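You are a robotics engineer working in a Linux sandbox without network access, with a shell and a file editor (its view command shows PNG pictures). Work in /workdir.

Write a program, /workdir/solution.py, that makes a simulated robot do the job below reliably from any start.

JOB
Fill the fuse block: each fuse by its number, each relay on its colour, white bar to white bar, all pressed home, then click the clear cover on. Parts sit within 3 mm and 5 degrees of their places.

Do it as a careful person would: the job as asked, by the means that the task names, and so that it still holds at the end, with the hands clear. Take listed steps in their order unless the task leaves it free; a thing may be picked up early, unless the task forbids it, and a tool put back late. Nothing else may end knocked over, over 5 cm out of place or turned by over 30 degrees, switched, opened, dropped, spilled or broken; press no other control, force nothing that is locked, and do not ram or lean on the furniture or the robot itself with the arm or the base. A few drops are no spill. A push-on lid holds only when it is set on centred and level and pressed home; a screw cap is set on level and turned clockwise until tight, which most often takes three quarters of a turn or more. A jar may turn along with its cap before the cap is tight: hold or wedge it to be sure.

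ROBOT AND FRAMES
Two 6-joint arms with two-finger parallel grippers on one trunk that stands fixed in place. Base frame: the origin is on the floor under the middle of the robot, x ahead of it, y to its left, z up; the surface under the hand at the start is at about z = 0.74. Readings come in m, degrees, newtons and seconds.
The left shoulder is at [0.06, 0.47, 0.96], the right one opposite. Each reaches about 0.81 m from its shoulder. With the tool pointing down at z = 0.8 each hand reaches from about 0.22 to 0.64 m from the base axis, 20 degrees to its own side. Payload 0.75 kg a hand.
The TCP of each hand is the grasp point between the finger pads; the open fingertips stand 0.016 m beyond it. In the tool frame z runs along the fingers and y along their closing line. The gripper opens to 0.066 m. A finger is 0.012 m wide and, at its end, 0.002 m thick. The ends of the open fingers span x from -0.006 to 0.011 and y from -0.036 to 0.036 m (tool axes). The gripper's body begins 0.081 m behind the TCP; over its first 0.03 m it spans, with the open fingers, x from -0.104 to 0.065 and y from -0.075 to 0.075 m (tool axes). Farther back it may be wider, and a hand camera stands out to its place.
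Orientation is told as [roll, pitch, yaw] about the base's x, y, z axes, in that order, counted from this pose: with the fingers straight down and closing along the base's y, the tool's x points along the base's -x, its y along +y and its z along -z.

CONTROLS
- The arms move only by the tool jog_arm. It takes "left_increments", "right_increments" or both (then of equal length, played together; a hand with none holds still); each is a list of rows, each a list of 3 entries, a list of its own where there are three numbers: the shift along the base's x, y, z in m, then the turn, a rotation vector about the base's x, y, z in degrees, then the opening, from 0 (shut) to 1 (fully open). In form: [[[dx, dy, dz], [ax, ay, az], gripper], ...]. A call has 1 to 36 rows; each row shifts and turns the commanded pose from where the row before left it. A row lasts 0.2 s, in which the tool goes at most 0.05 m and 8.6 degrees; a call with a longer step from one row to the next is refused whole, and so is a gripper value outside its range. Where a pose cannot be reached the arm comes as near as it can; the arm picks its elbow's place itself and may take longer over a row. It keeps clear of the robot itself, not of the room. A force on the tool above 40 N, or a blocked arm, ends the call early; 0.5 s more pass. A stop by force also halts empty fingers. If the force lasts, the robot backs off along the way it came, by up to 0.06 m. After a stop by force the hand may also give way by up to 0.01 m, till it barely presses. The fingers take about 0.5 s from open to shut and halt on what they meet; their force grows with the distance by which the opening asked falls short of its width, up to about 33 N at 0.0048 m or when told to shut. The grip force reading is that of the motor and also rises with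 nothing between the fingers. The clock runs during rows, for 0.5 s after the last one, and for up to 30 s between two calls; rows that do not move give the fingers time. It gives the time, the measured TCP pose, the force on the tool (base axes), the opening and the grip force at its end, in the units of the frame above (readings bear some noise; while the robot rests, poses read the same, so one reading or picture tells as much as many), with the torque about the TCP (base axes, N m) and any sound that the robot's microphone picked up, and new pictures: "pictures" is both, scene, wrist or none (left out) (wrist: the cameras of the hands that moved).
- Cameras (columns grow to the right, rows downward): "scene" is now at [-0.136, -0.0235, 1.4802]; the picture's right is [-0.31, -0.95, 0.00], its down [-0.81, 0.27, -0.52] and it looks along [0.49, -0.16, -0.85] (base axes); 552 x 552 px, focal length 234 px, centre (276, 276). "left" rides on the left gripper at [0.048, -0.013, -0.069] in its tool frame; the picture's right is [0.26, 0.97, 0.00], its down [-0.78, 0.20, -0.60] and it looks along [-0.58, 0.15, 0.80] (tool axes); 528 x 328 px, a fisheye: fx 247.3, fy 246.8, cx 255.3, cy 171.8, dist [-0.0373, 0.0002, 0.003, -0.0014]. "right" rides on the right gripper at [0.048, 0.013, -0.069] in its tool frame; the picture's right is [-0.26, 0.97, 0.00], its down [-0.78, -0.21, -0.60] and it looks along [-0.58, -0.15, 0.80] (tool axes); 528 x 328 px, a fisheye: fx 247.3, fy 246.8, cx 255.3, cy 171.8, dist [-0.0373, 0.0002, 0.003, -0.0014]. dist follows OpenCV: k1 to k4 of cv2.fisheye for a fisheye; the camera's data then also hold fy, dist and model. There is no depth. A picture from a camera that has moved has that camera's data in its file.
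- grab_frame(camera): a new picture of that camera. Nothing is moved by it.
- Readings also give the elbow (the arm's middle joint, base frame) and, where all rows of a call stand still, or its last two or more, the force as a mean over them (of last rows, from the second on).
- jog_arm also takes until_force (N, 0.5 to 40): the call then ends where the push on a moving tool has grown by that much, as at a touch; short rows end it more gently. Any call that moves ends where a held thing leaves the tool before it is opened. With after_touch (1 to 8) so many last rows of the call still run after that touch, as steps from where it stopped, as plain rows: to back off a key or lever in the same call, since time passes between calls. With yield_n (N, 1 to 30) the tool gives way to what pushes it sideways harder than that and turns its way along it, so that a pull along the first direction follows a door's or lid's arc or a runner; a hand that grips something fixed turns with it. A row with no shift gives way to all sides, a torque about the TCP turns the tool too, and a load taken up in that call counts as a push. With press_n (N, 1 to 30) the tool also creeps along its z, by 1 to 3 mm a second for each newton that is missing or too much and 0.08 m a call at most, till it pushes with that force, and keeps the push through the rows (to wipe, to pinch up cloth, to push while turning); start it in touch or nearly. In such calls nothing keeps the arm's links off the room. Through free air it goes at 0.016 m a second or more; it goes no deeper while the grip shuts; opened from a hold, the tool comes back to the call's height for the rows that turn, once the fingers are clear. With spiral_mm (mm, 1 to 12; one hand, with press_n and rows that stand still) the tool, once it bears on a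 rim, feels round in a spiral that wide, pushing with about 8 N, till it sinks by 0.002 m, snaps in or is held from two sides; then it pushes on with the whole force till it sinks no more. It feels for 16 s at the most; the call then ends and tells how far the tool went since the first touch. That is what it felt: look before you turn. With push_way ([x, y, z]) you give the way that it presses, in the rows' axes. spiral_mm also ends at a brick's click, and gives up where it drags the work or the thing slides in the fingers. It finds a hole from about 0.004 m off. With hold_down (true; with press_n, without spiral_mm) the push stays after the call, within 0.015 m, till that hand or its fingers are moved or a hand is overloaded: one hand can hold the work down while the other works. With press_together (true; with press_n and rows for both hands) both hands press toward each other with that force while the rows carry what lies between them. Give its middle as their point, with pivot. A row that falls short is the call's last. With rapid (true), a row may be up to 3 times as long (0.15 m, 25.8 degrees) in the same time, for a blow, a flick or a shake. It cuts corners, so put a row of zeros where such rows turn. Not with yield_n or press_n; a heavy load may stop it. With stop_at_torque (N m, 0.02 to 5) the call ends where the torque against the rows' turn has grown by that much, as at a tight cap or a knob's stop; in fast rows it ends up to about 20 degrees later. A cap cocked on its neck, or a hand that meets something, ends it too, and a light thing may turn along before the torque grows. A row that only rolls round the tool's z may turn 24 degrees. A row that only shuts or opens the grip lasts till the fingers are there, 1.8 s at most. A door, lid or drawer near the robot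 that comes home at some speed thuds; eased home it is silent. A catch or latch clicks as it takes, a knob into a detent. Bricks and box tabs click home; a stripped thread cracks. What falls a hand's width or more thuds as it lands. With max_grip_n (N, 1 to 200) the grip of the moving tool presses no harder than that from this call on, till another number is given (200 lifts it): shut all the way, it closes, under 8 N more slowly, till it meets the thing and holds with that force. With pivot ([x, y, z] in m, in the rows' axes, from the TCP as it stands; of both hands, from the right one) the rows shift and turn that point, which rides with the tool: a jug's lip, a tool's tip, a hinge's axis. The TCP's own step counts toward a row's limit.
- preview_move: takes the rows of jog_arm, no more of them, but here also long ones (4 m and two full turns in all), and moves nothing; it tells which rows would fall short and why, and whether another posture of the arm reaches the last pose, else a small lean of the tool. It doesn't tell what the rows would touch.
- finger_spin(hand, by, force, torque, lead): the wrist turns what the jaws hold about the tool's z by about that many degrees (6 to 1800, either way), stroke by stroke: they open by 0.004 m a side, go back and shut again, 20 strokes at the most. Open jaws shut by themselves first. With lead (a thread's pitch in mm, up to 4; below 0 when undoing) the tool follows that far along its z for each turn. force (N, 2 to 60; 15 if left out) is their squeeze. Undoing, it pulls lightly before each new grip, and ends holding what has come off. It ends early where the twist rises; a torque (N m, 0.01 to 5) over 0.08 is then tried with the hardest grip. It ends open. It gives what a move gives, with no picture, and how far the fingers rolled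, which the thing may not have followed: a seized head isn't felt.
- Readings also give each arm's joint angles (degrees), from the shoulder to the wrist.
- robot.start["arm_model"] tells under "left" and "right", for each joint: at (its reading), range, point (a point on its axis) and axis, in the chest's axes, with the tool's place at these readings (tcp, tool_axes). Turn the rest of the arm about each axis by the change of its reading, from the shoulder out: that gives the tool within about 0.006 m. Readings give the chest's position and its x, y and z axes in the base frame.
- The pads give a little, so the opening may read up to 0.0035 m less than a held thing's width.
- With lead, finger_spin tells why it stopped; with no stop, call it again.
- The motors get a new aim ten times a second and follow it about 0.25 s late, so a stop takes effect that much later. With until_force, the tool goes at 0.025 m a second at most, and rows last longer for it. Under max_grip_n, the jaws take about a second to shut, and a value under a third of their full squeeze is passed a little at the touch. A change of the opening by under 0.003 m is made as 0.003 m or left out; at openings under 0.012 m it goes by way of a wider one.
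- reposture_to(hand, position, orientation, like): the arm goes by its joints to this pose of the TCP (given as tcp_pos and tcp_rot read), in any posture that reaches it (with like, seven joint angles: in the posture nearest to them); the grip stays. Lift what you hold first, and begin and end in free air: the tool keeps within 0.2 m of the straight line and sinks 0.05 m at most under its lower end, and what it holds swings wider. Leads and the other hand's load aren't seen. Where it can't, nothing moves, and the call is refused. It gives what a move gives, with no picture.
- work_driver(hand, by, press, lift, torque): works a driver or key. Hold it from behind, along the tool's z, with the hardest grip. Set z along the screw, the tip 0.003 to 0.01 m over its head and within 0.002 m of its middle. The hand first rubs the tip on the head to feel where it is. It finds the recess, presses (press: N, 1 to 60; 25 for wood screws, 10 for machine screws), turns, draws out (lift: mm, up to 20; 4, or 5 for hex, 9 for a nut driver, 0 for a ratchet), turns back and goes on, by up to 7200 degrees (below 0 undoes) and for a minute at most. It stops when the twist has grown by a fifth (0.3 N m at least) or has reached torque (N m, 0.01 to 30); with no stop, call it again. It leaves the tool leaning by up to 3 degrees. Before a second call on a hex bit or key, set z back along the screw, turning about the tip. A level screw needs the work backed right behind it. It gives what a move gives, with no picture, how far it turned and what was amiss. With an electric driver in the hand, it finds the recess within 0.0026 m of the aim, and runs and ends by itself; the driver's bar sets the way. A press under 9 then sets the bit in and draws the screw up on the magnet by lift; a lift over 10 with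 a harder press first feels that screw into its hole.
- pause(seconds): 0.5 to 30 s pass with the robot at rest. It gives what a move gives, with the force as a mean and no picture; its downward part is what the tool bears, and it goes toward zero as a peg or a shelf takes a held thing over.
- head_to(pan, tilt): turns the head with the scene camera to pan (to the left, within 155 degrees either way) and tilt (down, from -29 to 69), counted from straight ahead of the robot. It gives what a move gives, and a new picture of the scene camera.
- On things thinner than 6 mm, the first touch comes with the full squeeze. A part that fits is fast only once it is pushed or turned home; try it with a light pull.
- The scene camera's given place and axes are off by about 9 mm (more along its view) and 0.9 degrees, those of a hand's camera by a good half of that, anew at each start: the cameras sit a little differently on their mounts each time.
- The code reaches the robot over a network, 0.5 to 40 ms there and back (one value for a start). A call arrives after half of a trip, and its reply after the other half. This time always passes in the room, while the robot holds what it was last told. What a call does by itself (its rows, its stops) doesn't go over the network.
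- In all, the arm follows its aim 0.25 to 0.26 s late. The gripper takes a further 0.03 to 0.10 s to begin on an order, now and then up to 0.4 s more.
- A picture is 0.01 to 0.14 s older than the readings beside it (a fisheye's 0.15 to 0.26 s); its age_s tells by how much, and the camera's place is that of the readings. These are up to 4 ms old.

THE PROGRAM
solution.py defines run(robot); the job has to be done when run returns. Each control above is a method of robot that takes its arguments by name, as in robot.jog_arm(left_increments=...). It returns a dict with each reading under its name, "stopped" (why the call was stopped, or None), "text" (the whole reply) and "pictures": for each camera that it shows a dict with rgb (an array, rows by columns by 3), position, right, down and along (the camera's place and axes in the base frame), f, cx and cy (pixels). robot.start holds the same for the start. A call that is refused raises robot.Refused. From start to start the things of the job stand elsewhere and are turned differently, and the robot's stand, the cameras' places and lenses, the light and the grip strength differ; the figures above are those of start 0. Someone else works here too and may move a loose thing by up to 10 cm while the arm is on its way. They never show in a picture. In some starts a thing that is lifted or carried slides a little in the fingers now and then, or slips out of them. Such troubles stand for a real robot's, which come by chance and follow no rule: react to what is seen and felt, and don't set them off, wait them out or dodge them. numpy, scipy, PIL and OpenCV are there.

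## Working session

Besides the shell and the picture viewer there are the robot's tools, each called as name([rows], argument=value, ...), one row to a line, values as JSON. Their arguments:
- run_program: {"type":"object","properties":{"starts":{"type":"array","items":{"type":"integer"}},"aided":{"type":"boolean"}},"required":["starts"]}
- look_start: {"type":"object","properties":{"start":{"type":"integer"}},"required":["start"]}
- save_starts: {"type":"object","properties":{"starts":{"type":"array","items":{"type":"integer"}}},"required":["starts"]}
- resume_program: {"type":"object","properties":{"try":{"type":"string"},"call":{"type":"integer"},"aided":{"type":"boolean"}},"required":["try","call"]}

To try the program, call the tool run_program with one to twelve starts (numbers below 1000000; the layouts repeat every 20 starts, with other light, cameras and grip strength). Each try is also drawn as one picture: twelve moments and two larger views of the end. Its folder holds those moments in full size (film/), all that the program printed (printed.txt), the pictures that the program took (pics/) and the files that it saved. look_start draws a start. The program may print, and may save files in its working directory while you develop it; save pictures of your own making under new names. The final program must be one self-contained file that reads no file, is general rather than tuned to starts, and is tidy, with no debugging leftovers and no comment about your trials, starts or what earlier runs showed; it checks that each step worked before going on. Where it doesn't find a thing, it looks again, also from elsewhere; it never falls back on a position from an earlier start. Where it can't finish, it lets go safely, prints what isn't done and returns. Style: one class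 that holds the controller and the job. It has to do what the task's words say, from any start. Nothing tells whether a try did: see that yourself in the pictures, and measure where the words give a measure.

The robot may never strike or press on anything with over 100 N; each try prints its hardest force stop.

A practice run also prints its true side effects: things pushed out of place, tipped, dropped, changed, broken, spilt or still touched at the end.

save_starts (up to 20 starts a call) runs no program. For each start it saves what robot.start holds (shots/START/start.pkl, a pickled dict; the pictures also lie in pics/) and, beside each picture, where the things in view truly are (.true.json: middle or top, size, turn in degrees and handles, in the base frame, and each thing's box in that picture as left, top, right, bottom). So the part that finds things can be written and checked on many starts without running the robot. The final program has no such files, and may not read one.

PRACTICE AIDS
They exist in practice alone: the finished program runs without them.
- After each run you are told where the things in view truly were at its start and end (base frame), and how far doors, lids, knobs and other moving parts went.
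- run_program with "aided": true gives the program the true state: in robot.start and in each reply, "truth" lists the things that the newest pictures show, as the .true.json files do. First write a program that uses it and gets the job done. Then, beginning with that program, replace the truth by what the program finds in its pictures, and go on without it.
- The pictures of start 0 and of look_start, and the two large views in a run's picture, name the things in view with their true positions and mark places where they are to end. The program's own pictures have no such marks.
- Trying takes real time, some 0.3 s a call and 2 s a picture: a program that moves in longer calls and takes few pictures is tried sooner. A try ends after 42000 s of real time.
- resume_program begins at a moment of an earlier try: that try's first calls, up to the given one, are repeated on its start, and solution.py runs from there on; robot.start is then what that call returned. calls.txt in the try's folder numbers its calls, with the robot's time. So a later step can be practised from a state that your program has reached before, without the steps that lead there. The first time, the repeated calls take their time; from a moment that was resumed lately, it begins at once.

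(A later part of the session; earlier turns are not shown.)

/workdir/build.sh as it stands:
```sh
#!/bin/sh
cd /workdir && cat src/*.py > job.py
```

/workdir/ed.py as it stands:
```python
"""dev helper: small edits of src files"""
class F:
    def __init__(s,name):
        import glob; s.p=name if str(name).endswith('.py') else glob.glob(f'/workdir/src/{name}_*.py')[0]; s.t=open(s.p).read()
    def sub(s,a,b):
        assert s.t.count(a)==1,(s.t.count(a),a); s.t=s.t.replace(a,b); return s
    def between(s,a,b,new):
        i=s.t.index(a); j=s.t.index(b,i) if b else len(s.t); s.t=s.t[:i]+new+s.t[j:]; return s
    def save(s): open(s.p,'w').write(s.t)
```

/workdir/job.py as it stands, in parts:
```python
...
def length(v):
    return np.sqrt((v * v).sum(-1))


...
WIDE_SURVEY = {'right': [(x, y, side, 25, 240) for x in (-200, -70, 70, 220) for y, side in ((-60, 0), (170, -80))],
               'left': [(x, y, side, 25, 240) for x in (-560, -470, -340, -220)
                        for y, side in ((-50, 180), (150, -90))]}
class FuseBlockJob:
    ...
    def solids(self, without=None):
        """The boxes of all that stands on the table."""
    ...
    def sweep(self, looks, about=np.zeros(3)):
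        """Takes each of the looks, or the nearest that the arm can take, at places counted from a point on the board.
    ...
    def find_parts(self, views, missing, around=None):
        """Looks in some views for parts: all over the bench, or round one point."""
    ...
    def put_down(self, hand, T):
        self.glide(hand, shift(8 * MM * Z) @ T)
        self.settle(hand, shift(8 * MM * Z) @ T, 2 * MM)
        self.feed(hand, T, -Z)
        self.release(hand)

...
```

```bash
cd /workdir && cat src/5_control.py
```

```text
# ------------------------------------------------------------------------------------------------------------- the job

SAFE_LEVEL = .835  # nothing on the board reaches this high, but for the cover once it is off its stand
HOVER = .05  # how far before a grasp the hand lines up
LAST_LOOK = shift([-.012, 0, -.055])  # where it stops to look before that
SPARE = .008  # how far the fingers open to let a thing go
DRAG_WIDTH = .007
PARKED = {'left': pose(spin(Z * -30 * DEG) @ DOWN, (.29, .36, .97)),
          'right': pose(spin(Z * 15 * DEG) @ DOWN, (.31, -.40, .97))}
# A part is handed over with its top turned up and toward the right arm, and its x toward the left hand's fingertips.
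ACROSS = unit(np.array([.12, 1, 0]))
MEETING = pose(np.c_[-unit(Z + ACROSS), np.cross(ACROSS, Z), unit(Z - ACROSS)], (.33, 0, .87))
FROM_THE_TOP = gripping(-Z, -X, np.zeros(3))
# Swings of the joints: a spiral of the fingertips that grows to a millimetre, and a twisting to and fro.
SPIRAL = np.array([(.2 + .8 * t) * MM / .22 * np.array([0, 0, 0, np.cos(8 * np.pi * t), np.sin(8 * np.pi * t), 0])
                   for t in np.arange(1, 33) / 32])
WIGGLE = np.array([[0, 0, 0, 0, 0, turn * DEG] for turn in (-8, -8, 0, 8, 8, 0) * 5])
MOST_STEPS, MOST_SETBACKS = 200, 30
ARM_SPREAD = np.r_[np.array([1, 1.5, 1.5, 2, 2.5, 2.5]) * DEG, [4 * MM] * 3, [.6 * DEG] * 3]
VIEW_SPREAD = np.diag(np.r_[[.35 * MM] * 3, [.12 * DEG] * 3] ** 2)

# Looks as (x, y on the board in mm, side of the camera round the board's z, slant, distance), in degrees and mm.
SURVEY = {'right': [(0, 0, -90, 20, 230), (-20, 10, -10, 35, 190), (0, 10, 70, 20, 210), (170, 0, -130, 25, 240),
                    (-160, -20, -90, 25, 210), (-150, 90, -30, 35, 210), (-130, 110, 50, 25, 210)],
          'left': [(-170, 0, -90, 20, 230), (-200, 80, -150, 35, 210), (-270, -30, 150, 25, 210),
                   (-290, 60, -90, 25, 220), (-340, 70, 170, 35, 210), (-390, -30, -60, 15, 220),
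                   (-400, 70, -100, 30, 220), (-390, 10, 70, 30, 210)]}
BLOCK_LOOKS = [(0, 0, -90, 25, 200), (-30, 0, 0, 40, 180), (0, 10, 80, 30, 200), (30, 0, -160, 35, 180)]
COVER_LOOKS = [(0, 0, side, 25, 250) for side in (-90, -170, 10, 80)]
WIDE_SURVEY = {'right': [(x, y, side, 25, 240) for x in (-200, -70, 70, 220) for y, side in ((-60, 0), (170, -80))],
               'left': [(x, y, side, 25, 240) for x in (-560, -470, -340, -220)
                        for y, side in ((-50, 180), (150, -90))]}


class FuseBlockJob:
    """Drives the two arms and does the job. A step that fails raises RuntimeError with the reason."""

    def __init__(self, robot):
        self.robot, self.reply = robot, robot.start
        self.aim = {hand: self.told(hand) for hand in SIDE}
        self.grip = {hand: 1. for hand in SIDE}
        self.bias = {hand: np.zeros(6) for hand in SIDE}  # learnt part of the gap between the joints' aims and angles
        self.offset = {hand: np.zeros(6) for hand in SIDE}  # true joint angles less their readings
        self.mount = {hand: camera_mount(hand) for hand in SIDE}
        self.gains = {hand: 1 for hand in SIDE}  # the cameras' white balance
        self.place = {'board': None, 'block': None}
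        self.doubt = np.diag(np.r_[ARM_SPREAD, ARM_SPREAD, np.ones(12)] ** 2)  # of offsets, mounts and places
        self.edges = {'board': BOARD_EDGES, 'block': block_edges([None] * len(SOCKETS))}
        self.parts, self.bad_places, self.basin = [], [], BASIN_ABOUT
        self.held = {hand: None for hand in SIDE}
        self.surveyed = self.covered = self.cover_away = False
        self.cover_stand = None  # the cover's first pose, in the board's frame
        self.setbacks = 0

    # ------------------------------------------------------------------------------------------------------- the arms

    def told(self, hand):
        turn = Rotation.from_euler('xyz', self.reply[hand + '_tcp_rot'], degrees=True).as_matrix()
        return pose(turn @ DOWN, self.reply[hand + '_tcp_pos'])

    def solve(self, hand, T):
        """The joint angles for a pose, or for the nearest one toward the shoulder."""
        inward = unit((shoulder(hand) - T[:3, 3] + .2 * T[:3, 2]))
        for back in np.arange(0, .05, .001):
            q = joints(hand, shift(inward * back) @ T)
            if q is not None:
                return q
        raise RuntimeError(f'the {hand} arm does not reach there')

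    def leeway(self, hand, T, points):
        """How far the joints stay from their ends at a tool pose; below zero if some points meet the base or basin."""
        q = joints(hand, T)
        if q is None:
            return -1
        both, at = np.array([q, q - self.offset[hand]]), carry(inverse(self.place['board']) @ T, points) - self.basin
        if ((at[:, 2] < 2 * MM) & (length(at[:, :2]) < BASIN_RADIUS + 2 * MM + .45 * at[:, 2])).any() \
                or gap(carry(T, points), [BASE_PLATE]).min() < .008 \
                or gap(carry(forward(hand, both[1]), points), [BASE_GUARD]).min() < 0:
            return -1
        return min((both - JOINT_RANGE[0]).min(), (JOINT_RANGE[1] - both).min(), (q[2] - 25 * DEG) / 2)

    def angles(self, hand):
        return self.solve(hand, self.told(hand))

    def tool(self, hand):
        return forward(hand, self.angles(hand) + self.offset[hand])

    def width(self, hand):
        return self.reply[hand + '_grip_width']

    def reposture(self, hand, T):
        """Goes to a pose in free air, which also makes the arm's aim known."""
        turn = Rotation.from_matrix(T[:3, :3] @ DOWN).as_euler('xyz', degrees=True)
        self.reply = self.robot.reposture_to(hand=hand, position=T[:3, 3].tolist(), orientation=turn.tolist())
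        self.aim[hand] = self.told(hand) if self.reply['stopped'] else T

    def send(self, hand, aims, still=0, pictures='none'):
        """Plays the rows that lead through some aims; gives the reason of a stop, or None."""
        rows = []
        for T in aims:
            step, turn = T[:3, 3] - self.aim[hand][:3, 3], rotvec(T[:3, :3] @ self.aim[hand][:3, :3].T) / DEG
            count = int(max(length(step) / .049, length(turn) / 8.5)) + 1
            rows += [[(step / count).tolist(), (turn / count).tolist(), self.grip[hand]]] * count
            self.aim[hand] = T
        rows += [[[0, 0, 0], [0, 0, 0], self.grip[hand]]] * still
        for k in range(0, len(rows), 36):
            self.reply = self.robot.jog_arm(**{hand + '_increments': rows[k:k + 36]}, pictures=pictures)
            if 'out of reach' in self.reply['text']:
                self.aim[hand] = self.told(hand)
                raise RuntimeError(f'the {hand} arm does not reach there')
            if self.reply['stopped']:
                self.aim[hand] = self.told(hand)
                return self.reply['stopped']
        return None

    def lead(self, hand, q, way):
        """The aim that brings the joints to q against gravity and their friction, when they move this way."""
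        T, screws = chain(hand, q)
        lever = (screws[:3] + np.cross(screws[3:].T, T[:3, 3] - .1 * T[:3, 2]).T)[2]
        sag = np.array([.05, 2.55 * lever[1], 1.85 * lever[2], 0, .05, 0])
        friction = np.array([.27, 1.6 * abs(lever[1]), .45, .15, .13, .22])
        return forward(hand, q + self.bias[hand] + (sag + friction * np.clip(way, -1, 1)) * DEG)

    def learn(self, hand, goal, moved_joints):
        self.bias[hand] += .4 * moved_joints * np.clip(goal - self.angles(hand), -.6 * DEG, .6 * DEG)

    def through(self, hand, poses):
        """Sends the tool through true poses; gives the reason of a stop, or None."""
        path = [self.angles(hand)] + [self.solve(hand, T) - self.offset[hand] for T in poses]
        ways = [(q - path[max(k - 5, 0)]) / (.1 * DEG) for k, q in enumerate(path)]
        stop = self.send(hand, [self.lead(hand, q, way) for q, way in zip(path[1:], ways[1:])])
        self.learn(hand, path[-1], (np.abs(ways[-1]) > 1) & (not stop))
        return stop

    def glide(self, hand, T, step=.01):
        """Moves the tool along a straight line."""
        start = self.tool(hand)
        way, turn = T[:3, 3] - start[:3, 3], rotvec(T[:3, :3] @ start[:3, :3].T)
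        count = int(max(length(way) / step, length(turn) / (6 * DEG))) + 1
        self.through(hand, [pose(spin(turn * t) @ start[:3, :3], start[:3, 3] + way * t)
                            for t in np.arange(1, count + 1) / count])

    def feed(self, hand, T, way):
        """Moves the tool to a pose in short steps along a way, till something stops it; gives how much is left."""
        def left():
            return (T[:3, 3] - self.tool(hand)[:3, 3]) @ way

        for back in np.linspace(left(), 0, int(abs(left()) / (4.5 * MM)) + 2)[1:]:
            for _ in range(2):
                self.glide(hand, shift(-back * way) @ T)
                if left() < back + (3 if back else 1.5) * MM:
                    break
            else:
                break
        return left()

    def bulk(self, hand):
        """Points on the hand and on what it holds, in the tool frame."""
        held, points = self.held[hand], hand_points(OPEN * self.grip[hand])
        return np.vstack([points, carry(held.hold, held.points)]) if held else points

    def safe_level(self):
        return SAFE_LEVEL + .05 * (self.cover_away and not self.held['right'])

    def lift_to_safety(self, hand, T):
        """The pose above T at which the hand and what it holds clear everything."""
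        return shift(Z * max(0, self.safe_level() - carry(T, self.bulk(hand))[:, 2].min())) @ T

    def travel(self, hand, T):
        """Moves the tool up, over everything and down to a pose."""
        start, end = self.lift_to_safety(hand, self.tool(hand)), self.lift_to_safety(hand, T)
        first, last = self.solve(hand, start), self.solve(hand, end)
        count = int(max(np.abs(last - first).max() / (7.5 * DEG), length(end[:3, 3] - start[:3, 3]) / .035)) + 1
        path = [start]
        for t in np.arange(1, count + 1) / count:
            over = forward(hand, first + (last - first) * t)
            over[2, 3] = start[2, 3] + (end[2, 3] - start[2, 3]) * t
            path.append(self.lift_to_safety(hand, over))
        if end[2, 3] > T[2, 3] + .005:
            path += [end] + [shift(Z * (end[2, 3] - T[2, 3]) * t) @ T for t in (.6, .25, 0)]
        stop = self.through(hand, path + [T])
        if stop or length(self.tool(hand)[:3, 3] - T[:3, 3]) > .025:
            raise RuntimeError(f'the {hand} arm did not get through: {stop}')

    def settle(self, hand, T, within):
        """Works the joints through their friction till the tool stands at a pose."""
        goal = self.solve(hand, T) - self.offset[hand]
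        for _ in range(5):
            off = untwist(inverse(T) @ self.tool(hand))
            if length(off[:3] * [1, 1, .5]) < within and length(off[3:]) < DEG:
                return
            wrong = goal - self.angles(hand)
            moving = np.abs(wrong) > np.array([.07, .07, .07, .2, .15, .3]) * DEG
            aim = np.where(moving, self.solve(hand, self.lead(hand, goal, np.sign(wrong))),
                           self.solve(hand, self.aim[hand]))
            stop = self.send(hand, [forward(hand, aim)])
            if stop:
                raise RuntimeError(f'the {hand} arm was stopped: {stop}')
            self.learn(hand, goal, moving)

    def fingers(self, hand, width):
        self.grip[hand] = min(1., width / OPEN)
        self.send(hand, [], still=1)

    def park(self, hand):
        if length(self.tool(hand)[:3, 3] - PARKED[hand][:3, 3]) > .04:
            self.travel(hand, PARKED[hand])

    # --------------------------------------------------------------------------------------------------------- seeing

    def look(self, hand):
        """A view from a hand's camera, taken at rest."""
        for _ in range(4):
            before = self.told(hand)
            self.send(hand, [], still=1, pictures='wrist')
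            change = untwist(inverse(before) @ self.told(hand))
            if length(change[:3]) < 1.5 * MM and length(change[3:]) < .5 * DEG:
                break
        view = make_view(self.reply['pictures'][hand], hand, self.width(hand))
        view.q, view.gains = self.angles(hand) if view.q is None else view.q, self.gains[hand]
        self.update_eye(view)
        return view

    def update_eye(self, view):
        view.eye = forward(view.hand, view.q + self.offset[view.hand]) @ self.mount[view.hand]
        mask_fingers(view, self.mount[view.hand])

    def floor(self):
        return moved(self.place['board'], [TABLE, BOARD])

    def solids(self, without=None):
        """The boxes of all that stands on the table."""
        boxes = moved(self.place['board'], RACKS)
        if self.place['block'] is not None:
            boxes += moved(self.place['block'], BLOCK)
        for part in self.parts:
            if part is not without and part.seated:
                boxes += moved(self.socket(part), SHAPE[part.kind].boxes[:1])
            elif part is not without and part.pose is not None:
                boxes += moved(part.pose, SHAPE[part.kind].boxes)
        return boxes

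    def socket(self, part):
        _, x, y = SOCKETS[part.number]
        return self.place['block'] @ shift([x * MM, y * MM, SHAPE[part.kind].half[2] + .2 * MM])

    def viewpoint(self, hand, target, side, slant, distance):
        """The tool pose that shows a target above the fingertips from one side; None if the arm cannot go there."""
        R = spin(Z * (side - 180) * DEG) @ spin(Y * (28 - slant) * DEG) @ DOWN
        lens = self.mount[hand][:3, 3]
        T = pose(R, target - R @ (lens + unit(TIP - lens) * distance))
        points = carry(T, self.bulk(hand))
        free = points[:, 2].min() > self.safe_level() - .04 and gap(points, self.solids() + [BASE_PLATE]).min() > .018 \
            and gap(points, moved(self.place['board'], [BEYOND])).min() > 0
        return T if free and self.leeway(hand, T, self.bulk(hand)) > 6 * DEG else None

    def sweep(self, looks, about=np.zeros(3)):
        """Takes each of the looks, or the nearest that the arm can take, at places counted from a point on the board.

        After each setback they are taken from a somewhat different side.
        """
        views, board = [], self.place['board']
        yaw = np.arctan2(board[1, 0], board[0, 0]) / DEG + (0, 20, -20)[self.setbacks % 3]
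        changes = sorted(((turn, lean, back) for turn in range(-75, 76, 15) for lean in (-10, 0, 10, 20, 30)
                          for back in (0, 30, 60)), key=lambda c: abs(c[0]) / 15 + abs(c[1]) / 7 + c[2] / 25)
        for hand, rows in looks.items():
            self.park(OTHER[hand])
            self.grip[hand] = 0. if self.held[hand] else 1.
            for x, y, side, slant, distance in rows:
                target = carry(board, about + [x * MM, y * MM, .01])
                poses = (self.viewpoint(hand, target, yaw + side + turn, slant + lean, (distance + back) * MM)
                         for turn, lean, back in changes)
                T = next((T for T in poses if T is not None), None)
                if T is not None and self.attempt(self.travel, hand, T):
                    views.append(self.look(hand))
        return views

    def loosen(self, name, sideways, upward, yaw):
        """Allows that the board or the block has moved by so many millimetres and degrees."""
        k = 24 + 6 * list(self.place).index(name)
        self.doubt[k:k + 6, k:k + 6] += np.diag(np.square([sideways * MM, sideways * MM, upward * MM, 0, 0, yaw * DEG]))

    def guess(self, name, T, sideways, yaw):
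        """Starts the place of the board or the block anew."""
        k = 24 + 6 * list(self.place).index(name)
        self.place[name], self.doubt[k:k + 6], self.doubt[:, k:k + 6] = T, 0, 0
        self.doubt[k + 3, k + 3] = self.doubt[k + 4, k + 4] = (.05 * DEG) ** 2
        self.loosen(name, sideways, .2, yaw)

    def calibrate(self, views, names, reaches, keep=True):
        """Fits the arms' offsets, the cameras' mounts and the things' places to the edges in some views.

        Gives for each thing the share of its edges in sight that were found.
        """
        prior, total = np.linalg.inv(self.doubt), np.zeros(36)
        screens = [BASE_PLATE] + self.solids()[len(RACKS):]
        for reach in reaches:
            H, b, tally = prior.copy(), -prior @ total, {name: np.array([0, 30]) for name in names}
            for view, name in ((view, name) for view in views for name in names):
                back = inverse(self.place[name])
                if name == 'block' and length(carry(back, view.eye[:3, 3])) > .3:
                    continue
                held = self.held[view.hand]
                boxes = moved(view.eye @ inverse(self.mount[view.hand]) @ held.hold, held.boxes) if held else []
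                moves, offset, count = trace(view, self.place[name], self.edges[name], reach, screens + boxes,
                                             name == 'board')
                tally[name] += (np.abs(offset) < 1.2).sum(), count
                if len(offset) < 15:
                    continue
                weight = 1 / (1 + (offset / (.35 * reach)) ** 2) ** 2 / (.5 * reach) ** 2
                firm, from_camera = moves.T @ (moves * weight[:, None]), adjoint(back @ view.eye)
                soft = np.linalg.inv(np.eye(6) + firm @ from_camera @ VIEW_SPREAD @ from_camera.T)
                A, k, j = np.zeros((6, 36)), 12 * list(SIDE).index(view.hand), 24 + 6 * list(self.place).index(name)
                A[:, k:k + 6] = -adjoint(back) @ chain(view.hand, view.q + self.offset[view.hand])[1]
                A[:, k + 6:k + 12], A[:, j:j + 6] = -from_camera, np.eye(6)
                H, b = H + A.T @ soft @ firm @ A, b + A.T @ soft @ moves.T @ (weight * offset)
            step = np.linalg.solve(H, b)
            total += step
            for hand, change in zip(SIDE, step[:24].reshape(2, 12)):
                self.offset[hand] = self.offset[hand] + change[:6]
                self.mount[hand] = self.mount[hand] @ twist(change[6:])
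            for name, change in zip(self.place, step[24:].reshape(2, 6)):
                if self.place[name] is not None:
                    self.place[name] = self.place[name] @ twist(change)
            for view in views:
                self.update_eye(view)
        if keep:
            self.doubt = np.linalg.inv(H)
        return {name: found / count for name, (found, count) in tally.items()}

    def survey(self):
        """Finds the board, the block and the parts, and calibrates the arms on the way."""
        for hand in SIDE:
            self.park(hand)
        scene = make_view(self.robot.head_to(pan=-15, tilt=55)['pictures']['scene'])
        before = inverse(self.place['board']) @ self.place['block'] if self.parts else None
        self.place['board'] = scan_board([scene], BOARD_SEARCH, range(-30, 31, 2))
        views = self.sweep(SURVEY)
        self.guess('board', scan_board(views, self.place['board'], range(-4, 5)), 20, 3)
        if self.calibrate(views, ['board'], (26, 22, 18, 14, 10, 7, 5, 4, 3), keep=False)['board'] < .3:
            raise RuntimeError('the work board is not found')
        above = self.place['board'] @ shift(Z * BLOCK_HEIGHT)
        near = [view for view in views if view.hand == 'right' and length(view.eye[:3, 3] - above[:3, 3]) < .35]
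        for T in ([] if before is None else [self.place['board'] @ before]) + [None]:
            self.guess('block', scan_block(near, above, .26) if T is None else T, 3, 2)
            if self.calibrate(views, ['board', 'block'], (5, 4, 3), keep=False)['block'] > .45:
                break
        if not self.parts:
            colours = read_colours(near, self.place['block'])
            self.edges['block'] = block_edges([MARKS[kind][colour] for (kind, _, _), colour in zip(SOCKETS, colours)])
            self.parts = [Record(number=k, kind=SOCKETS[k][0], colour=colour, name=f'{colour} {SOCKETS[k][0]}',
                                 pose=None, lead=0, seated=False, checked=False, decoys=[], failed=[])
                          for k, colour in enumerate(colours)]
        if self.calibrate(views, ['board', 'block'], (3, 2, 2))['block'] < .25:
            raise RuntimeError('the fuse block is not found')
        self.gains = {hand: colour_gains([v for v in views if v.hand == hand], self.place['board']) for hand in SIDE}
        for view in views:
            view.gains = self.gains[view.hand]
        self.find_basin([view for view in views if view.hand == 'left'])
        loose = [part for part in self.parts[::-1]
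                 if not part.seated and not any(held and held.part is part for held in self.held.values())]
        self.find_parts(views, loose)
        missing = [part for part in loose if part.pose is None]
        if missing:
            self.find_parts(views + self.sweep(WIDE_SURVEY), missing)
        self.surveyed = True

    def find_basin(self, views):
        about = BASIN_ABOUT + lattice(range(-30, 31, 10), range(-16, 17, 8), [0]).reshape(-1, 3) * MM
        R, rim = np.tile(np.eye(3), (len(about), 1, 1)), by_edges(BASIN_EDGES, None, [])
        firm = stiffness(R[:, 2], 10, .3, .05, .05)
        _, p, score = fit(views, R, carry(self.place['board'], about), firm, (5, 4, 3, 2), rim)
        self.basin = self.on_board(shift(p[score.argmax()]))

    def find_parts(self, views, missing, around=None):
        """Looks in some views for parts: all over the bench, or round one point."""
        levels = [-5, 4, 14, 24, 33, 44]
        grid = lattice(np.arange(-620, 340, 4), np.arange(-125, 250, 4), levels) * MM
        if around is not None:
            grid = lattice(*[np.arange(-132, 133, 4)] * 2, levels) * MM
            grid += carry(inverse(self.place['board']), around) * [1, 1, 0]
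        spots = painted_spots(views, carry(self.place['board'], grid), {part.colour for part in missing})
        for part in missing:
            part.pose = None
        for part in missing:
            solids, best, tried = self.solids(part), .55, 0
            for point in sorted(spots[part.colour], key=lambda p: around is not None and length(p - around) > .02):
                chosen = best_views(views, point, 6)
                if len(chosen) < 2 or gap(point, solids[len(RACKS):]) < 1 * MM:
                    continue
                T, score, lead = fit_part(chosen, part, point, self.place['board'], solids)
                score -= .3 * any(length(T[:3, 3] - p) < .015 for p in part.decoys)
                if score > best and gap(T[:3, 3], solids) > 2 * MM:
                    best, part.pose, part.lead = score, T, lead
                tried += 1
                if tried == 8 or best > .8:
                    break
```

```bash
cd /workdir && cat > /tmp/e1.py <<'EOF'
from ed import F
f=F(5)
f.sub("""                                 pose=None, lead=0, seated=False, checked=False, decoys=[], failed=[])""",
"""                                 pose=None, lead=0, least=.55, seated=False, checked=False, decoys=[], failed=[])""")
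f.sub("""            self.find_parts(views + self.sweep(WIDE_SURVEY), missing)
        self.surveyed = True
""","""            self.find_parts(views + self.sweep(WIDE_SURVEY), missing)
        for part in missing:
            if part.pose is None:
                part.decoys, part.least = [], .47
        self.surveyed = True
""")
f.sub("solids, best, tried = self.solids(part), .55, 0","solids, best, tried = self.solids(part), part.least, 0")
f.sub("score -= .3 * any(length(T[:3, 3] - p) < .015 for p in part.decoys)","score -= .3 * (around is None and any(length(T[:3, 3] - p) < .015 for p in part.decoys))")
f.save()
f=F(6)
f.sub("        if score < .25:\n            raise RuntimeError('the cover is not where it was')","        if score < .32:\n            raise RuntimeError('the cover is not where it was')")
f.sub("""        self.bad_places.append(flat[:3, 3])
        self.put_down(hand, T)
        self.bad_places.pop()
        part.pose = flat
""","""        self.bad_places.append(flat[:3, 3])
        part.pose = flat
        self.put_down(hand, T)
        self.bad_places.pop()
""")
f.save()
EOF
python3 /tmp/e1.py && ./build.sh && awk 'length>120' job.py; ls -d runs/033* 2>/dev/null || ls -d */033* | head -20; cat lg.sh; cat sm.py | head -40
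```

```text
runs/033_start161
runs/033_start162
runs/033_start163
runs/033_start164
runs/033_start166
runs/033_start167
runs/033_start171
runs/033_start172
runs/033_start173
runs/033_start176
runs/033_start177
runs/033_start179
#!/bin/sh
# compact log: lg.sh RUN [from-line] [count]
sed -e 's/the commanded pose now lies on the row.s line, as far along as the tool got//; s/the force on the tool changed by as much as was asked/touch/; s/the commanded pose is now the measured one//; s/  */ /g; s/\[ /[/g; s/ \]/]/g; s/check_hold/hold/' runs/$1/log.txt | tail -n +${2:-1} | head -${3:-60} | cut -c1-${4:-230}
"""summary of runs: sm.py RUN... (prefix)"""
import sys,re,glob,numpy as np
def nums(t): return [float(x) for x in re.findall(r'-?\d+\.?\d*',t)]
for pre in sys.argv[1:]:
  for d in sorted(glob.glob(f'runs/{pre}*')):
    L=open(d+'/log.txt').read().split('\n'); out=[]; feeds=[]; forces=[]; circ=0; sh=[]; last=''
    E=[nums(l.split('err')[1])[:3] for l in L if 'err' in l and 'cover' not in l]; E0=np.median(E,0) if E else 0
    for l in L:
        l=re.sub(r' +',' ',l).replace('[ ','[').replace(' ]',']').strip(); w=l.split(' ')
        if w[0] in('pick','lay','hand_over','insert','inspect','survey','check_seats','close_cover'): last=l
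        if l.startswith('!!'): out.append(l.replace('RuntimeError','')[:130]+' <'+last)
        elif l.startswith('['): out.append(l.replace('out of reach, approached as far as the arm can','OOR').replace('(the readings are from','')[:110])
        elif w[0]=='feed': v=nums(l.split(' ',3)[3]); feeds.append(v[:3])
        elif w[0]=='block': sh.append(float(w[-1]))
        elif w[0]=='bear':
            if 'CLICK' in l: forces.append(w[2])
            if not w[3].startswith('['): circ+=1
        elif w[0] in('refit','found') and 'err' in l:
            e=nums(l.split('err')[1]); bad=np.abs(e[:3]-E0).max()>6 or abs(e[3]-e[4])>9
            if bad: out.append(l[:150])
        elif w[0]=='found' and 'NONE' in l: out.append(l)
        elif w[0]=='plan':
            if 'NONE' in l or float(re.search(r' c(\d+\.\d)',l)[1])>15: out.append(l[:150])
        elif w[0]=='bars':
            v=sorted(nums(l))
            if v[-1]-v[-2]<60: out.append(l)
    f=np.abs(np.array(feeds)) if feeds else np.zeros((1,3))
    print('==',d[5:],open(d+'/printed.txt').read().strip().split('\n')[-1][:60] if glob.glob(d+'/printed.txt') else last,'| feed p90',np.round(np.percentile(f,90,axis=0),1),'max',f.max(0),'clicks',','.join(forces),'circles',circ,'E0',E0,'share min',min(sh,default=0))
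    for o in out[:22]: print('   ',o)
```

```bash
cd /workdir && python3 sm.py 033_start163 033_start164 033_start179 033_start172 | cut -c1-220; grep -n "did not find" runs/033_start163/log.txt
```

```text
== 033_start163 end t=1219 calls 736 cpu 44 | feed p90 [1.2 1.2 1.2] max [1.5 1.8 2.5] clicks 23,18,28,18,23,28,28,23,28,28,23 circles 20 E0 [ 3.9 -3.  -0.7] share min 0.41
    !! 417 ('the blue relay did not find its socket') <insert 398 t=634
    !! 440 ('the blue relay did not find its socket') <insert 420 t=680
    !! 656 ('the brown relay did not find its socket') <insert 635 t=1030
== 033_start164 end t=1322 calls 811 cpu 48 | feed p90 [1.  1.1 1.6] max [2.3 2.6 4.5] clicks 14,18,18,14,23,18,23,23,23,23,28 circles 5 E0 [ 3.4  6.4 -0.3] share min 0.25
    found grey relay NONE
    bars [-3. -100. -100. -32.]
    !! 632 ('the fingers did not shut on the right thing') <pick 618 t=1016 brown relay
    !! 656 ('the fingers did not shut on the right thing') <pick 641 t=1050 brown relay
== 033_start179 end t=1016 calls 649 cpu 33 | feed p90 [1.1 1.  1.2] max [2.2 2.  1.6] clicks 23,23,23,28,18,23,28,23,28,28,23 circles 6 E0 [ 1.4 -1.4 -0.7] share min 0.4
    bars [-15. -11. -29. -93.]
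    !! 461 ('the grey relay did not find its socket') <insert 441 t=658
    bars [-15. -51. -29. -93.]
== 033_start172 end t=1088 calls 699 cpu 56 | feed p90 [1.2 0.9 1.3] max [1.9 1.2 2.1] clicks 18,28,28,18,18,23,23,23,23,28,18 circles 1 E0 [ 3.2 -0.6 -0.7] share min 0.26
    !! 602 ('the right hand does not see the brown relay') <hand_over 590 t=901
216:!! 417 RuntimeError('the blue relay did not find its socket')
234:!! 440 RuntimeError('the blue relay did not find its socket')
354:!! 656 RuntimeError('the brown relay did not find its socket')
```

```bash
cd /workdir && ./lg.sh 033_start163 190 70 170; echo; grep -n "pick 618" runs/033_start164/log.txt
```

```text
 take 372 [0.8 2.2 -1.2] [-0.1 0. 0.] w 26.8 F [-4.7 3.9 4.1]
 feed 375 n3 [-0.3 1. -0.2] [-0.1 -0.1 0.1]
 refit 377 hold sc 0.71 [0.4 1. 0.4] [-0.1 0. 0.] err [5.4 -4.4 -0.6] tilt 90/90 was [4.8 -4.3 0.3] t 90/90
hand_over 377 t=596
 refit 378 hold sc 0.84 [0.7 0.4 -0.3] [-0.2 0.2 -0.1] err [5.6 -5.1 -0.9] tilt 90/90 was [5.5 -4.4 -0.5] t 90/90
 refit 381 hold sc 0.86 [0. -0.3 0.3] [0.1 -0. -0.] err [2.7 -4.9 0.5] tilt 45/45 was [2.7 -4.9 0.1] t 45/45
 refit 388 hand_over sc 0.60 [-0.7 -1.7 -2.6] [-0.6 0.3 0.4] err [4.1 -0.8 -1.5] tilt 46/45 was [3. -3.8 -0.9] t 45/45
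 feed 394 n4 [0.1 0.2 -0.3] [-0.1 -0.1 0.1]
 take 395 [-0.4 0.3 -0.2] [0.3 -0.1 -0.1] w 26.8 F [-5.4 -10.5 1.2]
insert 398 t=634
 refit 400 hold sc 0.90 [-1.6 0.3 2.4] [0. -1.5 -0.] err [3.8 -3.3 -1.7] tilt 2/2 was [3.6 -4.7 -4.1] t 1/2
 block [0.6 0.6 -0.] [0. -0. -0.4] share 0.57
 refit 402 hold sc 0.86 [-0.1 0. 0.1] [0. -0.2 0.] err [3.1 -2.2 -1.4] tilt 1/1 was [3.1 -2.3 -1.5] t 1/1
 block [0. 0.1 -0.] [0. 0. 0.1] share 0.59
 bars [149. -98. -98. -96.]
 feed 404 n2 [1. -1.4 -0.3] [0.5 0.2 0.5]
 bear 407 6 [0.2 -0.1 11.8] [0.1 -0.2 0.1] F [4. 4. 13.] 
 bear 408 11 [0.2 -0.1 11.8] [0.1 -0.2 0.1] F [3. 3. 18.] 
 bear 409 6 3.5 [0.3 -0.6 11.8] [0.2 0.1 -0.4] F [1. 1. 12.] 
 bear 410 11 [0.3 -0.6 11.7] [0.2 0.1 -0.4] F [4. 4. 17.] 
 bear 411 6 5.0 [0.9 0. 11.7] [0.3 -0.4 -0.1] F [-4. -4. 11.] 
 bear 412 11 [1. 0.1 11.6] [0.2 -0.3 -0.1] F [-4. -3. 15.] 
 bear 413 6 6.5 [2.6 0.3 11.6] [0.6 -0.4 -0.4] F [4. 4. 10.] 
 bear 414 11 [2.6 0.3 11.5] [0.6 -0.4 -0.4] F [3. 2. 14.] 
 bear 415 22 [2.5 0.2 11.5] [0.4 -0.5 -0.2] F [-4. -3. 24.] 
 bear 416 32 [2.5 0.2 11.4] [0.4 -0.5 -0.3] F [2. 0. 34.] 
!! 417 RuntimeError('the blue relay did not find its socket')
insert 420 t=680
 refit 422 hold sc 0.94 [0.1 0. 0.3] [-0. -0.4 -0.] err [3.4 -2.7 -1.9] tilt 0/1 was [3.3 -2.6 -2.1] t 0/1
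 block [-0.1 0.3 -0.] [0. 0. 0.1] share 0.59
 refit 424 hold sc 0.90 [0.1 -0.1 0.1] [-0. -0.4 -0.] err [3.6 -2.7 -1.3] tilt 0/0 was [3.7 -2.5 -1.4] t 0/0
 block [0.1 0.1 -0.1] [0. 0. 0.1] share 0.54
 bars [109. -98. -98. -96.]
 feed 426 n2 [-0.7 -1.1 -0.2] [0.2 -0.1 0.1]
 bear 430 6 [0.5 -0. 11.9] [0.2 -0.2 0.1] F [4. 2. 9.] 
 bear 431 11 [0.6 0.1 11.9] [0.1 -0.1 0.1] F [-3. -2. 14.] 
 bear 432 6 3.5 [-0.3 -1.5 12.] [0.1 0.2 -0.1] F [-2. -0. 10.] 
 bear 433 11 [-0.3 -1.4 12.] [0.1 0.2 0.1] F [5. 5. 16.] 
 bear 434 6 5.0 [0.9 -0.9 11.7] [0.2 0.2 -0.1] F [3. 3. 12.] 
 bear 435 11 [0.8 -0.8 11.7] [0. -0.1 0.3] F [4. 3. 16.] 
 bear 436 6 6.5 [2.2 -0.7 11.7] [0.3 -0.2 0.1] F [-0. -0. 11.] 
 bear 437 11 [2.2 -0.7 11.7] [0.3 -0.2 0.1] F [2. 2. 14.] 
 bear 438 22 [2.3 -0.6 11.4] [0.3 -0.2 0.1] F [7. 6. 27.] 
 bear 439 32 [2.3 -0.6 11.4] [0.3 -0.2 0.1] F [0. 1. 35.] 
!! 440 RuntimeError('the blue relay did not find its socket')
insert 443 t=723
 refit 445 hold sc 0.93 [-0. 0.1 -0.] [-0. -0.5 -0.] err [4.2 -2.7 -1.4] tilt 0/0 was [4.2 -2.6 -1.4] t 0/0
 block [0.1 0.1 -0.] [0. 0. 0.1] share 0.58
 refit 447 hold sc 0.97 [-0. 0. -0.1] [-0. -0.4 -0.] err [2.9 -2.4 -1.7] tilt 0/0 was [2.9 -2.4 -1.7] t 0/0
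 block [-0.1 -0.1 -0.] [0. -0. -0.] share 0.57
 bars [69. -98. -98. -96.]
 feed 449 n2 [0.6 1.2 1.1] [-0.2 -0.1 0.1]
 bear 456 6 [-0.8 -0.3 11.8] [-0. 0.1 0.] F [3. 2. 15.] 
 bear 457 11 [-0.7 -0.3 11.7] [-0. 0. 0.] F [1. 1. 20.] 
 bear 458 6 3.5 [0.3 2.2 7.8] [0.5 -0.2 0.1] F [0. -0. 5.] 
 bear 459 11 [0.2 2.1 6.2] [0.4 -0.1 0.1] F [-1. -0. 14.] 
 bear 460 14 [0.4 2.3 5.3] [0.5 -0.2 0.1] F [4. 5. 18.] 
 bear 461 18 [0.4 2.2 4.8] [0.5 -0.2 0.1] F [2. 4. 23.] 
 bear 462 23 [0.2 2.2 4.5] [0.5 -0.2 0.1] F [-0. -0. 27.] 
 bear 463 28 [0.1 2.2 0.3] [0.5 -0.1 0.1] F [5. 5. 29.] CLICK
 bear 464 20 [0.1 2.3 0.3] [0.5 -0.1 0.1] F [-4. -2. 25.] 
 bear 465 0 [0.1 2.3 0.5] [0.4 0. 0.1] F [-6. -4. 3.] 
 plan grey relay [430. -46. 778.] lead 0.22 err [4.1 -2.4 0.1] tilt 0/0 r direct c0.3 lean0 sz28+15 roll0 bite12
pick 467 t=756 grey relay
 refit 469 pick sc 0.65 [0.3 -0.7 -0.1] [-0.1 0. 0.6] err [3.4 -2.7 -0.] tilt 0/0 was [4.1 -2.4 0.1] t 0/0
 feed 476 n5 [-1.2 0.8 1.7] [-0.1 -0.2 -0.2]
 take 477 [-1.9 1.7 2.2] [-0.5 -0.4 0.] w 26.8 F [-5.6 -7.1 3.4]
 feed 480 n3 [0.3 -0.3 0.5] [-0. 0. 0.]
 refit 482 hold sc 0.73 [-0.6 -2.7 0.4] [0.1 0. 0.2] err [3.4 -2.8 -2.2] tilt 0/1 was [6.1 -3.3 -2.6] t 0/1
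insert 482 t=772

292:pick 618 t=1016 brown relay
```

```bash
cd /workdir && cat trial.py
```

```text
"""Dev wrapper round the job: logs, pickles the state before each step, saves overlay crops."""
import sys,pickle,time,os,traceback
import job as J
from job import *
from dev import *
from t_fit import show
LOG=None
def log(*a):
    global LOG
    if LOG is None: LOG=open('log.txt','w')
    print(*a,file=LOG,flush=True)
def d6(A,B):
    v=untwist(inverse(A)@B); return '%s %s'%(np.round(v[:3]/MM,1),np.round(v[3:]/DEG,1))
class LogSpy(Spy):
    def __getattr__(s,name):
        def call(**kw):
            r=getattr(s._r,name)(**kw); s.n+=1; pickle.dump((name,kw,{k:v for k,v in r.items() if k not in('pictures','truth')}),s.f); s.f.flush()
            if r.get('truth'): s.truth=r['truth']
            odd=[l for l in r.get('text','').split('\n') if l.strip() and not l.startswith(PLAIN) and 'picture' not in l[:40]]
            odd=[l for l in odd if 'heard: snap' not in l]
            if odd: log('   [%d]'%s.n,' | '.join(odd)[:260])
            return r
        return call
    truth=[]
_refit=J.refit
CUR=None
def refit(views,part,T,axis,spreads,screens,wide=False):
    view=views[-1]; U,sc=_refit(views,part,T,axis,spreads,screens,wide); n=CUR.robot.n; who=sys._getframe(1).f_code.co_name
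    log('   refit',n,who,'sc %.2f'%sc,d6(T,U),CUR.true_of(part,U),'was',CUR.true_of(part,T)[4:].replace('tilt','t'))
    os.makedirs('crops',exist_ok=True); im=show(view,part.kind,U,200,.034); cv2.putText(im,'%d %s %.2f'%(n,who[:7],sc),(2,12),0,.45,(255,255,255)); cv2.imwrite('crops/%04d.png'%n,im)
    pickle.dump(([Record(**{**vars(v),'maps':{}}) for v in views],part,T,axis,spreads,screens,who,[t for k,t in true_parts(CUR.robot.truth) if k==part.name]),open('crops/%04d.pkl'%n,'wb'))
    return U,sc
J.refit=refit
class Trial(FuseBlockJob):
    basin=BASIN_ABOUT; cover_away=False; cover_stand=None; gains={'left':1,'right':1}
    stop_after=999
    def true_of(s,part,T):
        c=carry(T,[0,0,-SHAPE[part.kind].pin_length/2]); ts=[t for n,t in true_parts(s.robot.truth) if n==part.name]
        if not ts: return ''
        t=min(ts,key=lambda t:length(c-t['centre'])); return 'err %s tilt %.0f/%d'%(np.round((c-t['centre'])/MM,1),np.arccos(min(1,T[2,2]))/DEG,t['tilt'])
    def step(s):
        global CUR; CUR=s
        s.nsteps=getattr(s,'nsteps',0)+1
        if s.nsteps>s.stop_after: s.setbacks=999; return
        r=s.robot; s.robot=None; pickle.dump(s,open('st_%04d.pkl'%r.n,'wb')); s.robot=r
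        try: super().step()
        except Exception as e: log('!!',r.n,repr(e)); raise
    def plan(s,part):
        from t_plan import describe
        g=super().plan(part); log('  plan',part.name,np.round(part.pose[:3,3]/MM),'lead %.2f'%part.lead,s.true_of(part,part.pose),'NONE' if g is None else '%s %s c%.1f lean%.0f sz%.0f+%.0f roll%d bite%.0f'%(g.hand[0],'direct' if g.serves==g.hand else 'LAY',g.cost,angle(-(part.pose@g.tool)[:3,2],Z)/DEG,g.size*1000,(g.opening-g.size)*1000,g.roll,g.bite*1000)); return g
    def take(s,hand,T,size,bite):
        try: super().take(hand,T,size,bite)
        finally: log('   take',s.robot.n,d6(T,s.tool(hand)),'w %.1f'%(s.width(hand)/MM),'F',s.force(hand))
    def force(s,hand): return np.array(s.reply[hand+'_contact_force'])
    def follow_block(s,views,*a):
        view=views[0]; B=s.place['block']; e=view.eye; super().follow_block(views,*a); log('   block',d6(inverse(e)@B,inverse(view.eye)@s.place['block']),'share %.2f'%s.share['block'])
    def calibrate(s,*a,**k):
        s.share=super().calibrate(*a,**k); return s.share
    def feed(s,hand,T,way):
        n=s.robot.n; r=super().feed(hand,T,way); log('   feed',s.robot.n,'n%d'%(s.robot.n-n),d6(T,s.tool(hand))); return r
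    def find_parts(s,views,missing,around=None):
        super().find_parts(views,missing,around)
        for p in missing: log('   found',p.name,'NONE' if p.pose is None else '%s lead %.2f %s'%(np.round(p.pose[:3,3]/MM),p.lead,s.true_of(p,p.pose)))
        os.makedirs('finds',exist_ok=True); pickle.dump(([Record(**{**vars(v),'maps':{}}) for v in views],[p.number for p in missing],around,s.robot.truth),open('finds/%04d.pkl'%s.robot.n,'wb'))
    def bear(s,hand,home,force,circle=()):
        r=super().bear(hand,home,force,circle); H=s.held[hand].hold if s.held[hand] else np.eye(4); v=untwist(s.tool(hand)@inverse(home)); p=(s.tool(hand)@H)[:3,3]-(home@H)[:3,3]
        log('   bear',s.robot.n,force,'%.1f'%(np.abs(circle).max()*220) if len(circle) else '',np.round(p/MM,1),np.round(v[3:]/DEG,1),'F',np.round(s.force(hand)),'CLICK' if r[1] else ''); return r
    def feel_in(s,hand,home,depth):
        h=s.held[hand]
        if h.part and h.part.kind=='relay': log('   bars',np.round(h.bars*100))
        return super().feel_in(hand,home,depth)
    def fit_cover(s,views,Ts,*a):
        U,sc=super().fit_cover(views,Ts,*a); T=Ts[0]; t=[t for t in s.robot.truth if 'cover' in t['name']]; n=s.robot.n
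        log('   cover',n,'sc %.2f'%sc,d6(T,U),'err %s yaw %.1f/%s'%(np.round((carry(U,[0,0,-.016])-t[0]['centre'])/MM,1),np.arctan2(U[1,0],U[0,0])/DEG,t[0]['yaw']) if t else '')
        os.makedirs('covers',exist_ok=True); pickle.dump(([Record(**{**vars(v),'maps':{}}) for v in views],T,U,a,s.solids()),open('covers/%04d.pkl'%n,'wb'))
        return U,sc
def _wrap(name):
    def f(s,*a,**k):
        log('%s %d t=%.0f'%(name,s.robot.n,s.reply.get('time',0)),*[x.name if hasattr(x,'name') else x for x in a if hasattr(x,'name') or isinstance(x,str)])
        return getattr(FuseBlockJob,name)(s,*a,**k)
    setattr(Trial,name,f)
for n in ('survey','inspect','pick','drag','examine','lay','hand_over','insert','check_seats','close_cover'):
    if hasattr(FuseBlockJob,n): _wrap(n)
def go(robot,state=None):
    spy=LogSpy(robot)
    try:
        if state:
            s=pickle.load(open('/workdir/runs/'+state,'rb')); s.robot=spy; spy.n=int(state[-8:-4]); s.reply=robot.start; s.nsteps=0; s.setbacks=0
            for h in s.held.values():
                if h and not hasattr(h,'spare'): h.spare=SPARE; h.name=h.part.name
            keep=s.reposture; n=[2]
            def skip(h,T):
                n[0]-=1
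                if n[0]<0: keep(h,T)
            s.reposture=skip; Trial.__getstate__=lambda s:{k:v for k,v in vars(s).items() if k!='reposture'}
        else: s=Trial(spy)
        s.run(); print('end t=%.0f calls %d cpu %.0f'%(s.reply['time'],spy.n,time.process_time()))
    except Exception: print(traceback.format_exc()[-900:])
```

```bash
cd /workdir && for r in runs/033_start*; do echo -n "${r#runs/033_start}: "; grep CLICK $r/log.txt | sed -e 's/  */ /g; s/\[ /[/g' | sed -E 's/.*bear [0-9]+ [0-9]+ ([0-9.]+ )?\[([-0-9.]+) ([-0-9.]+) .*F.*/\2,\3/' | tr '\n' ' '; echo; done; ./lg.sh 033_start164 283 40 170
```

```text
161: 0.6,0.4 1.4,-0.1 1.6,0.1 0.8,-0.8 1.6,-0.1 1.2,-0.2 1.,-1.4 1.5,-0.2 0.2,-0.9 1.4,-0.6 1.7,0. 
162: -0.1,0.8 0.4,-0. 0.5,0.4 -0.6,-0. 0.8,0.7 -0.3,-0.3 1.2,0.8 -0.8,0.6 1.2,0.9 
163: 1.1,0.5 1.1,0.1 1.3,0.5 0.9,-0. 1.4,-0.2 1.4,0.1 0.1,2.2 -2.4,0.6 3.9,-0.7 -0.1,2.5 1.5,1.8 
164: -0.2,0.8 1.2,0.7 1.,-0.2 -0.5,-0.2 1.,-0.1 0.8,0.7 -0.3,-0.3 1.,-0. 0.7,-0.8 -0.,-0.3 1.1,0.7 
166: -2.3,0.3 -1.1,0.2 -1.5,0.4 -0.3,-0.1 -0.3,-0.4 -0.8,-0.6 -1.5,-0. 0.3,-0.1 -1.,0.1 0.6,-0.3 0.4,0.6 
167: 0.1,-0. 0.3,-0.3 1.,-0.4 0.5,-0.6 0.9,-0.7 0.5,-0.4 0.2,-0.6 0.6,-1.3 0.7,-2.8 0.2,-0. 1.4,-0.1 
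171: 0.8,-0.2 0.4,-0.3 1.2,-0.7 -0.2,-0.9 0.6,-0.8 0.6,-0.9 -0.4,-0.4 0.7,-0.4 0.3,-0. 
172: -0.,0. -0.2,-0.4 -0.,-0.4 -0.1,-0.6 0.2,-0.2 -0.9,-0.1 -0.2,-1.2 -0.2,-0.4 -0.3,-0.3 0.5,-0.3 -2.1,0.2 
173: 0.6,-0.1 1.1,-0.7 0.7,-0.6 1.5,-0.7 0.2,-0.4 0.5,-0.5 0.9,-0.5 0.8,-1.1 0.2,-1. 0.1,-0.6 1.2,0.3 
176: 0.2,-0.2 0.2,0.1 0.8,-0.2 0.8,-0. 0.3,0.3 0.4,0.6 0.,0.3 0.1,0.1 0.7,0.9 -0.1,0.2 1.7,0.3 
177: -0.2,0.3 0.1,-0.6 -0.,-0.3 0.2,-0. 0.,0. -0.3,0.1 0.1,0.2 -0.2,0.1 0.2,0.6 -0.7,-0.3 0.9,-0.4 
179: 0.1,0.6 0.2,1.2 0.8,0.2 0.3,0.6 0.3,0. 0.9,0.1 0.2,0.7 0.1,0.2 -1.,0.8 1.,0.7 1.3,0.8 
 bear 599 14 [0.5 -0.3 4.6] [0.1 -0.2 0.1] F [5. 5. 16.] 
 bear 600 18 [0.8 -0.8 2.4] [0. -0.1 0.1] F [3. 2. 18.] 
 bear 601 23 [0.7 -0.8 -0.2] [-0.1 0. 0.1] F [-2. -2. 22.] CLICK
 bear 602 20 [0.7 -0.8 -0.3] [-0.1 0. 0.1] F [-3. -2. 23.] 
 bear 603 0 [0.6 -0.5 -0.6] [-0.1 0. 0.1] F [1. -3. 5.] 
inspect 605 t=977 brown relay
 found brown relay [427. 19. 766.] lead 0.08 err [4.6 8.3 0.1] tilt 90/90
 found brown relay [427. 20. 766.] lead 0.30 err [4.6 8.1 0.1] tilt 90/90
 plan brown relay [427. 20. 766.] lead 0.30 err [4.6 8.1 0.1] tilt 90/90 l direct c3.6 lean15 sz28+13 roll15 bite21
pick 618 t=1016 brown relay
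 refit 620 pick sc 0.51 [-0.1 0.1 0.4] [-1.8 -0.2 0.] err [4.2 8. 0.1] tilt 90/90 was [4.6 8.1 0.1] t 90/90
 feed 629 n6 [-1. -0.7 -0.1] [0.1 -0.1 -0.]
 take 632 [0.1 -1.7 -50.1] [0.3 0.1 -0.] w 41.2 F [9.8 -11.5 -3.5]
!! 632 RuntimeError('the fingers did not shut on the right thing')
inspect 635 t=1034 brown relay
 found brown relay [427. 18. 766.] lead 0.35 err [4.6 7.7 0.] tilt 90/90
 plan brown relay [427. 18. 766.] lead 0.35 err [4.6 7.7 0.] tilt 90/90 l direct c7.6 lean15 sz28+13 roll15 bite21
pick 641 t=1050 brown relay
 refit 643 pick sc 0.54 [-0.1 -0. 0.4] [-1. -0.2 0.] err [4.2 7.6 -0.] tilt 90/90 was [4.6 7.7 0.] t 90/90
 feed 653 n6 [0.1 0.5 0.5] [-0.2 -0.1 -0.]
 take 656 [0.2 0.5 -49.9] [-0.3 0.2 0.] w 40.9 F [6.4 -8.6 -3.9]
!! 656 RuntimeError('the fingers did not shut on the right thing')
inspect 659 t=1068 brown relay
 found brown relay [427. 17. 766.] lead 0.27 err [4.3 7.9 0.] tilt 90/90
 plan brown relay [427. 17. 766.] lead 0.27 err [4.3 7.9 0.] tilt 90/90 l LAY c5.8 lean10 sz28+15 roll0 bite19
pick 665 t=1085 brown relay
 refit 667 pick sc 0.75 [-0. -0.4 -0.5] [-1.4 0.1 -0.1] err [4.8 7.3 0.] tilt 90/90 was [4.3 7.9 0.] t 90/90
 feed 676 n5 [0. 0.8 -1.1] [-0.1 0.1 0.1]
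 take 677 [0.9 1.5 -1.] [-0.1 0.1 0.2] w 27.0 F [-9.8 13.2 1.9]
 feed 680 n3 [0.8 0.5 -0.1] [0.1 -0. -0.1]
 refit 682 hold sc 0.35 [1.2 -0. 2.1] [0.1 0.3 0.] err [1.8 7.3 1.8] tilt 90/90 was [3.9 7.3 0.6] t 90/90
lay 682 t=1109 left
 refit 684 hold sc 0.53 [-1.1 0.2 -1.6] [-0. 0.3 0.] err [-0.7 7.4 -1.3] tilt 90/90 was [-0.5 5.7 -0.2] t 90/90
 feed 687 n2 [-0. 0.8 0.] [-0.2 -0.1 0.2]
inspect 689 t=1120 brown relay
 found brown relay [335. 261. 754.] lead 0.41 err [-1. 6.1 0.1] tilt 90/90
 plan brown relay [335. 261. 754.] lead 0.41 err [-1. 6.1 0.1] tilt 90/90 l direct c0.0 lean0 sz28+15 roll0 bite17
pick 695 t=1135 brown relay
 refit 697 pick sc 0.66 [-0. 0.1 0.4] [-1.6 -0.1 -0.2] err [-0.9 5.7 0.] tilt 90/90 was [-1. 6.1 0.1] t 90/90
 feed 708 n5 [0.4 -1.1 -0.7] [0.2 0.2 -0.]
```

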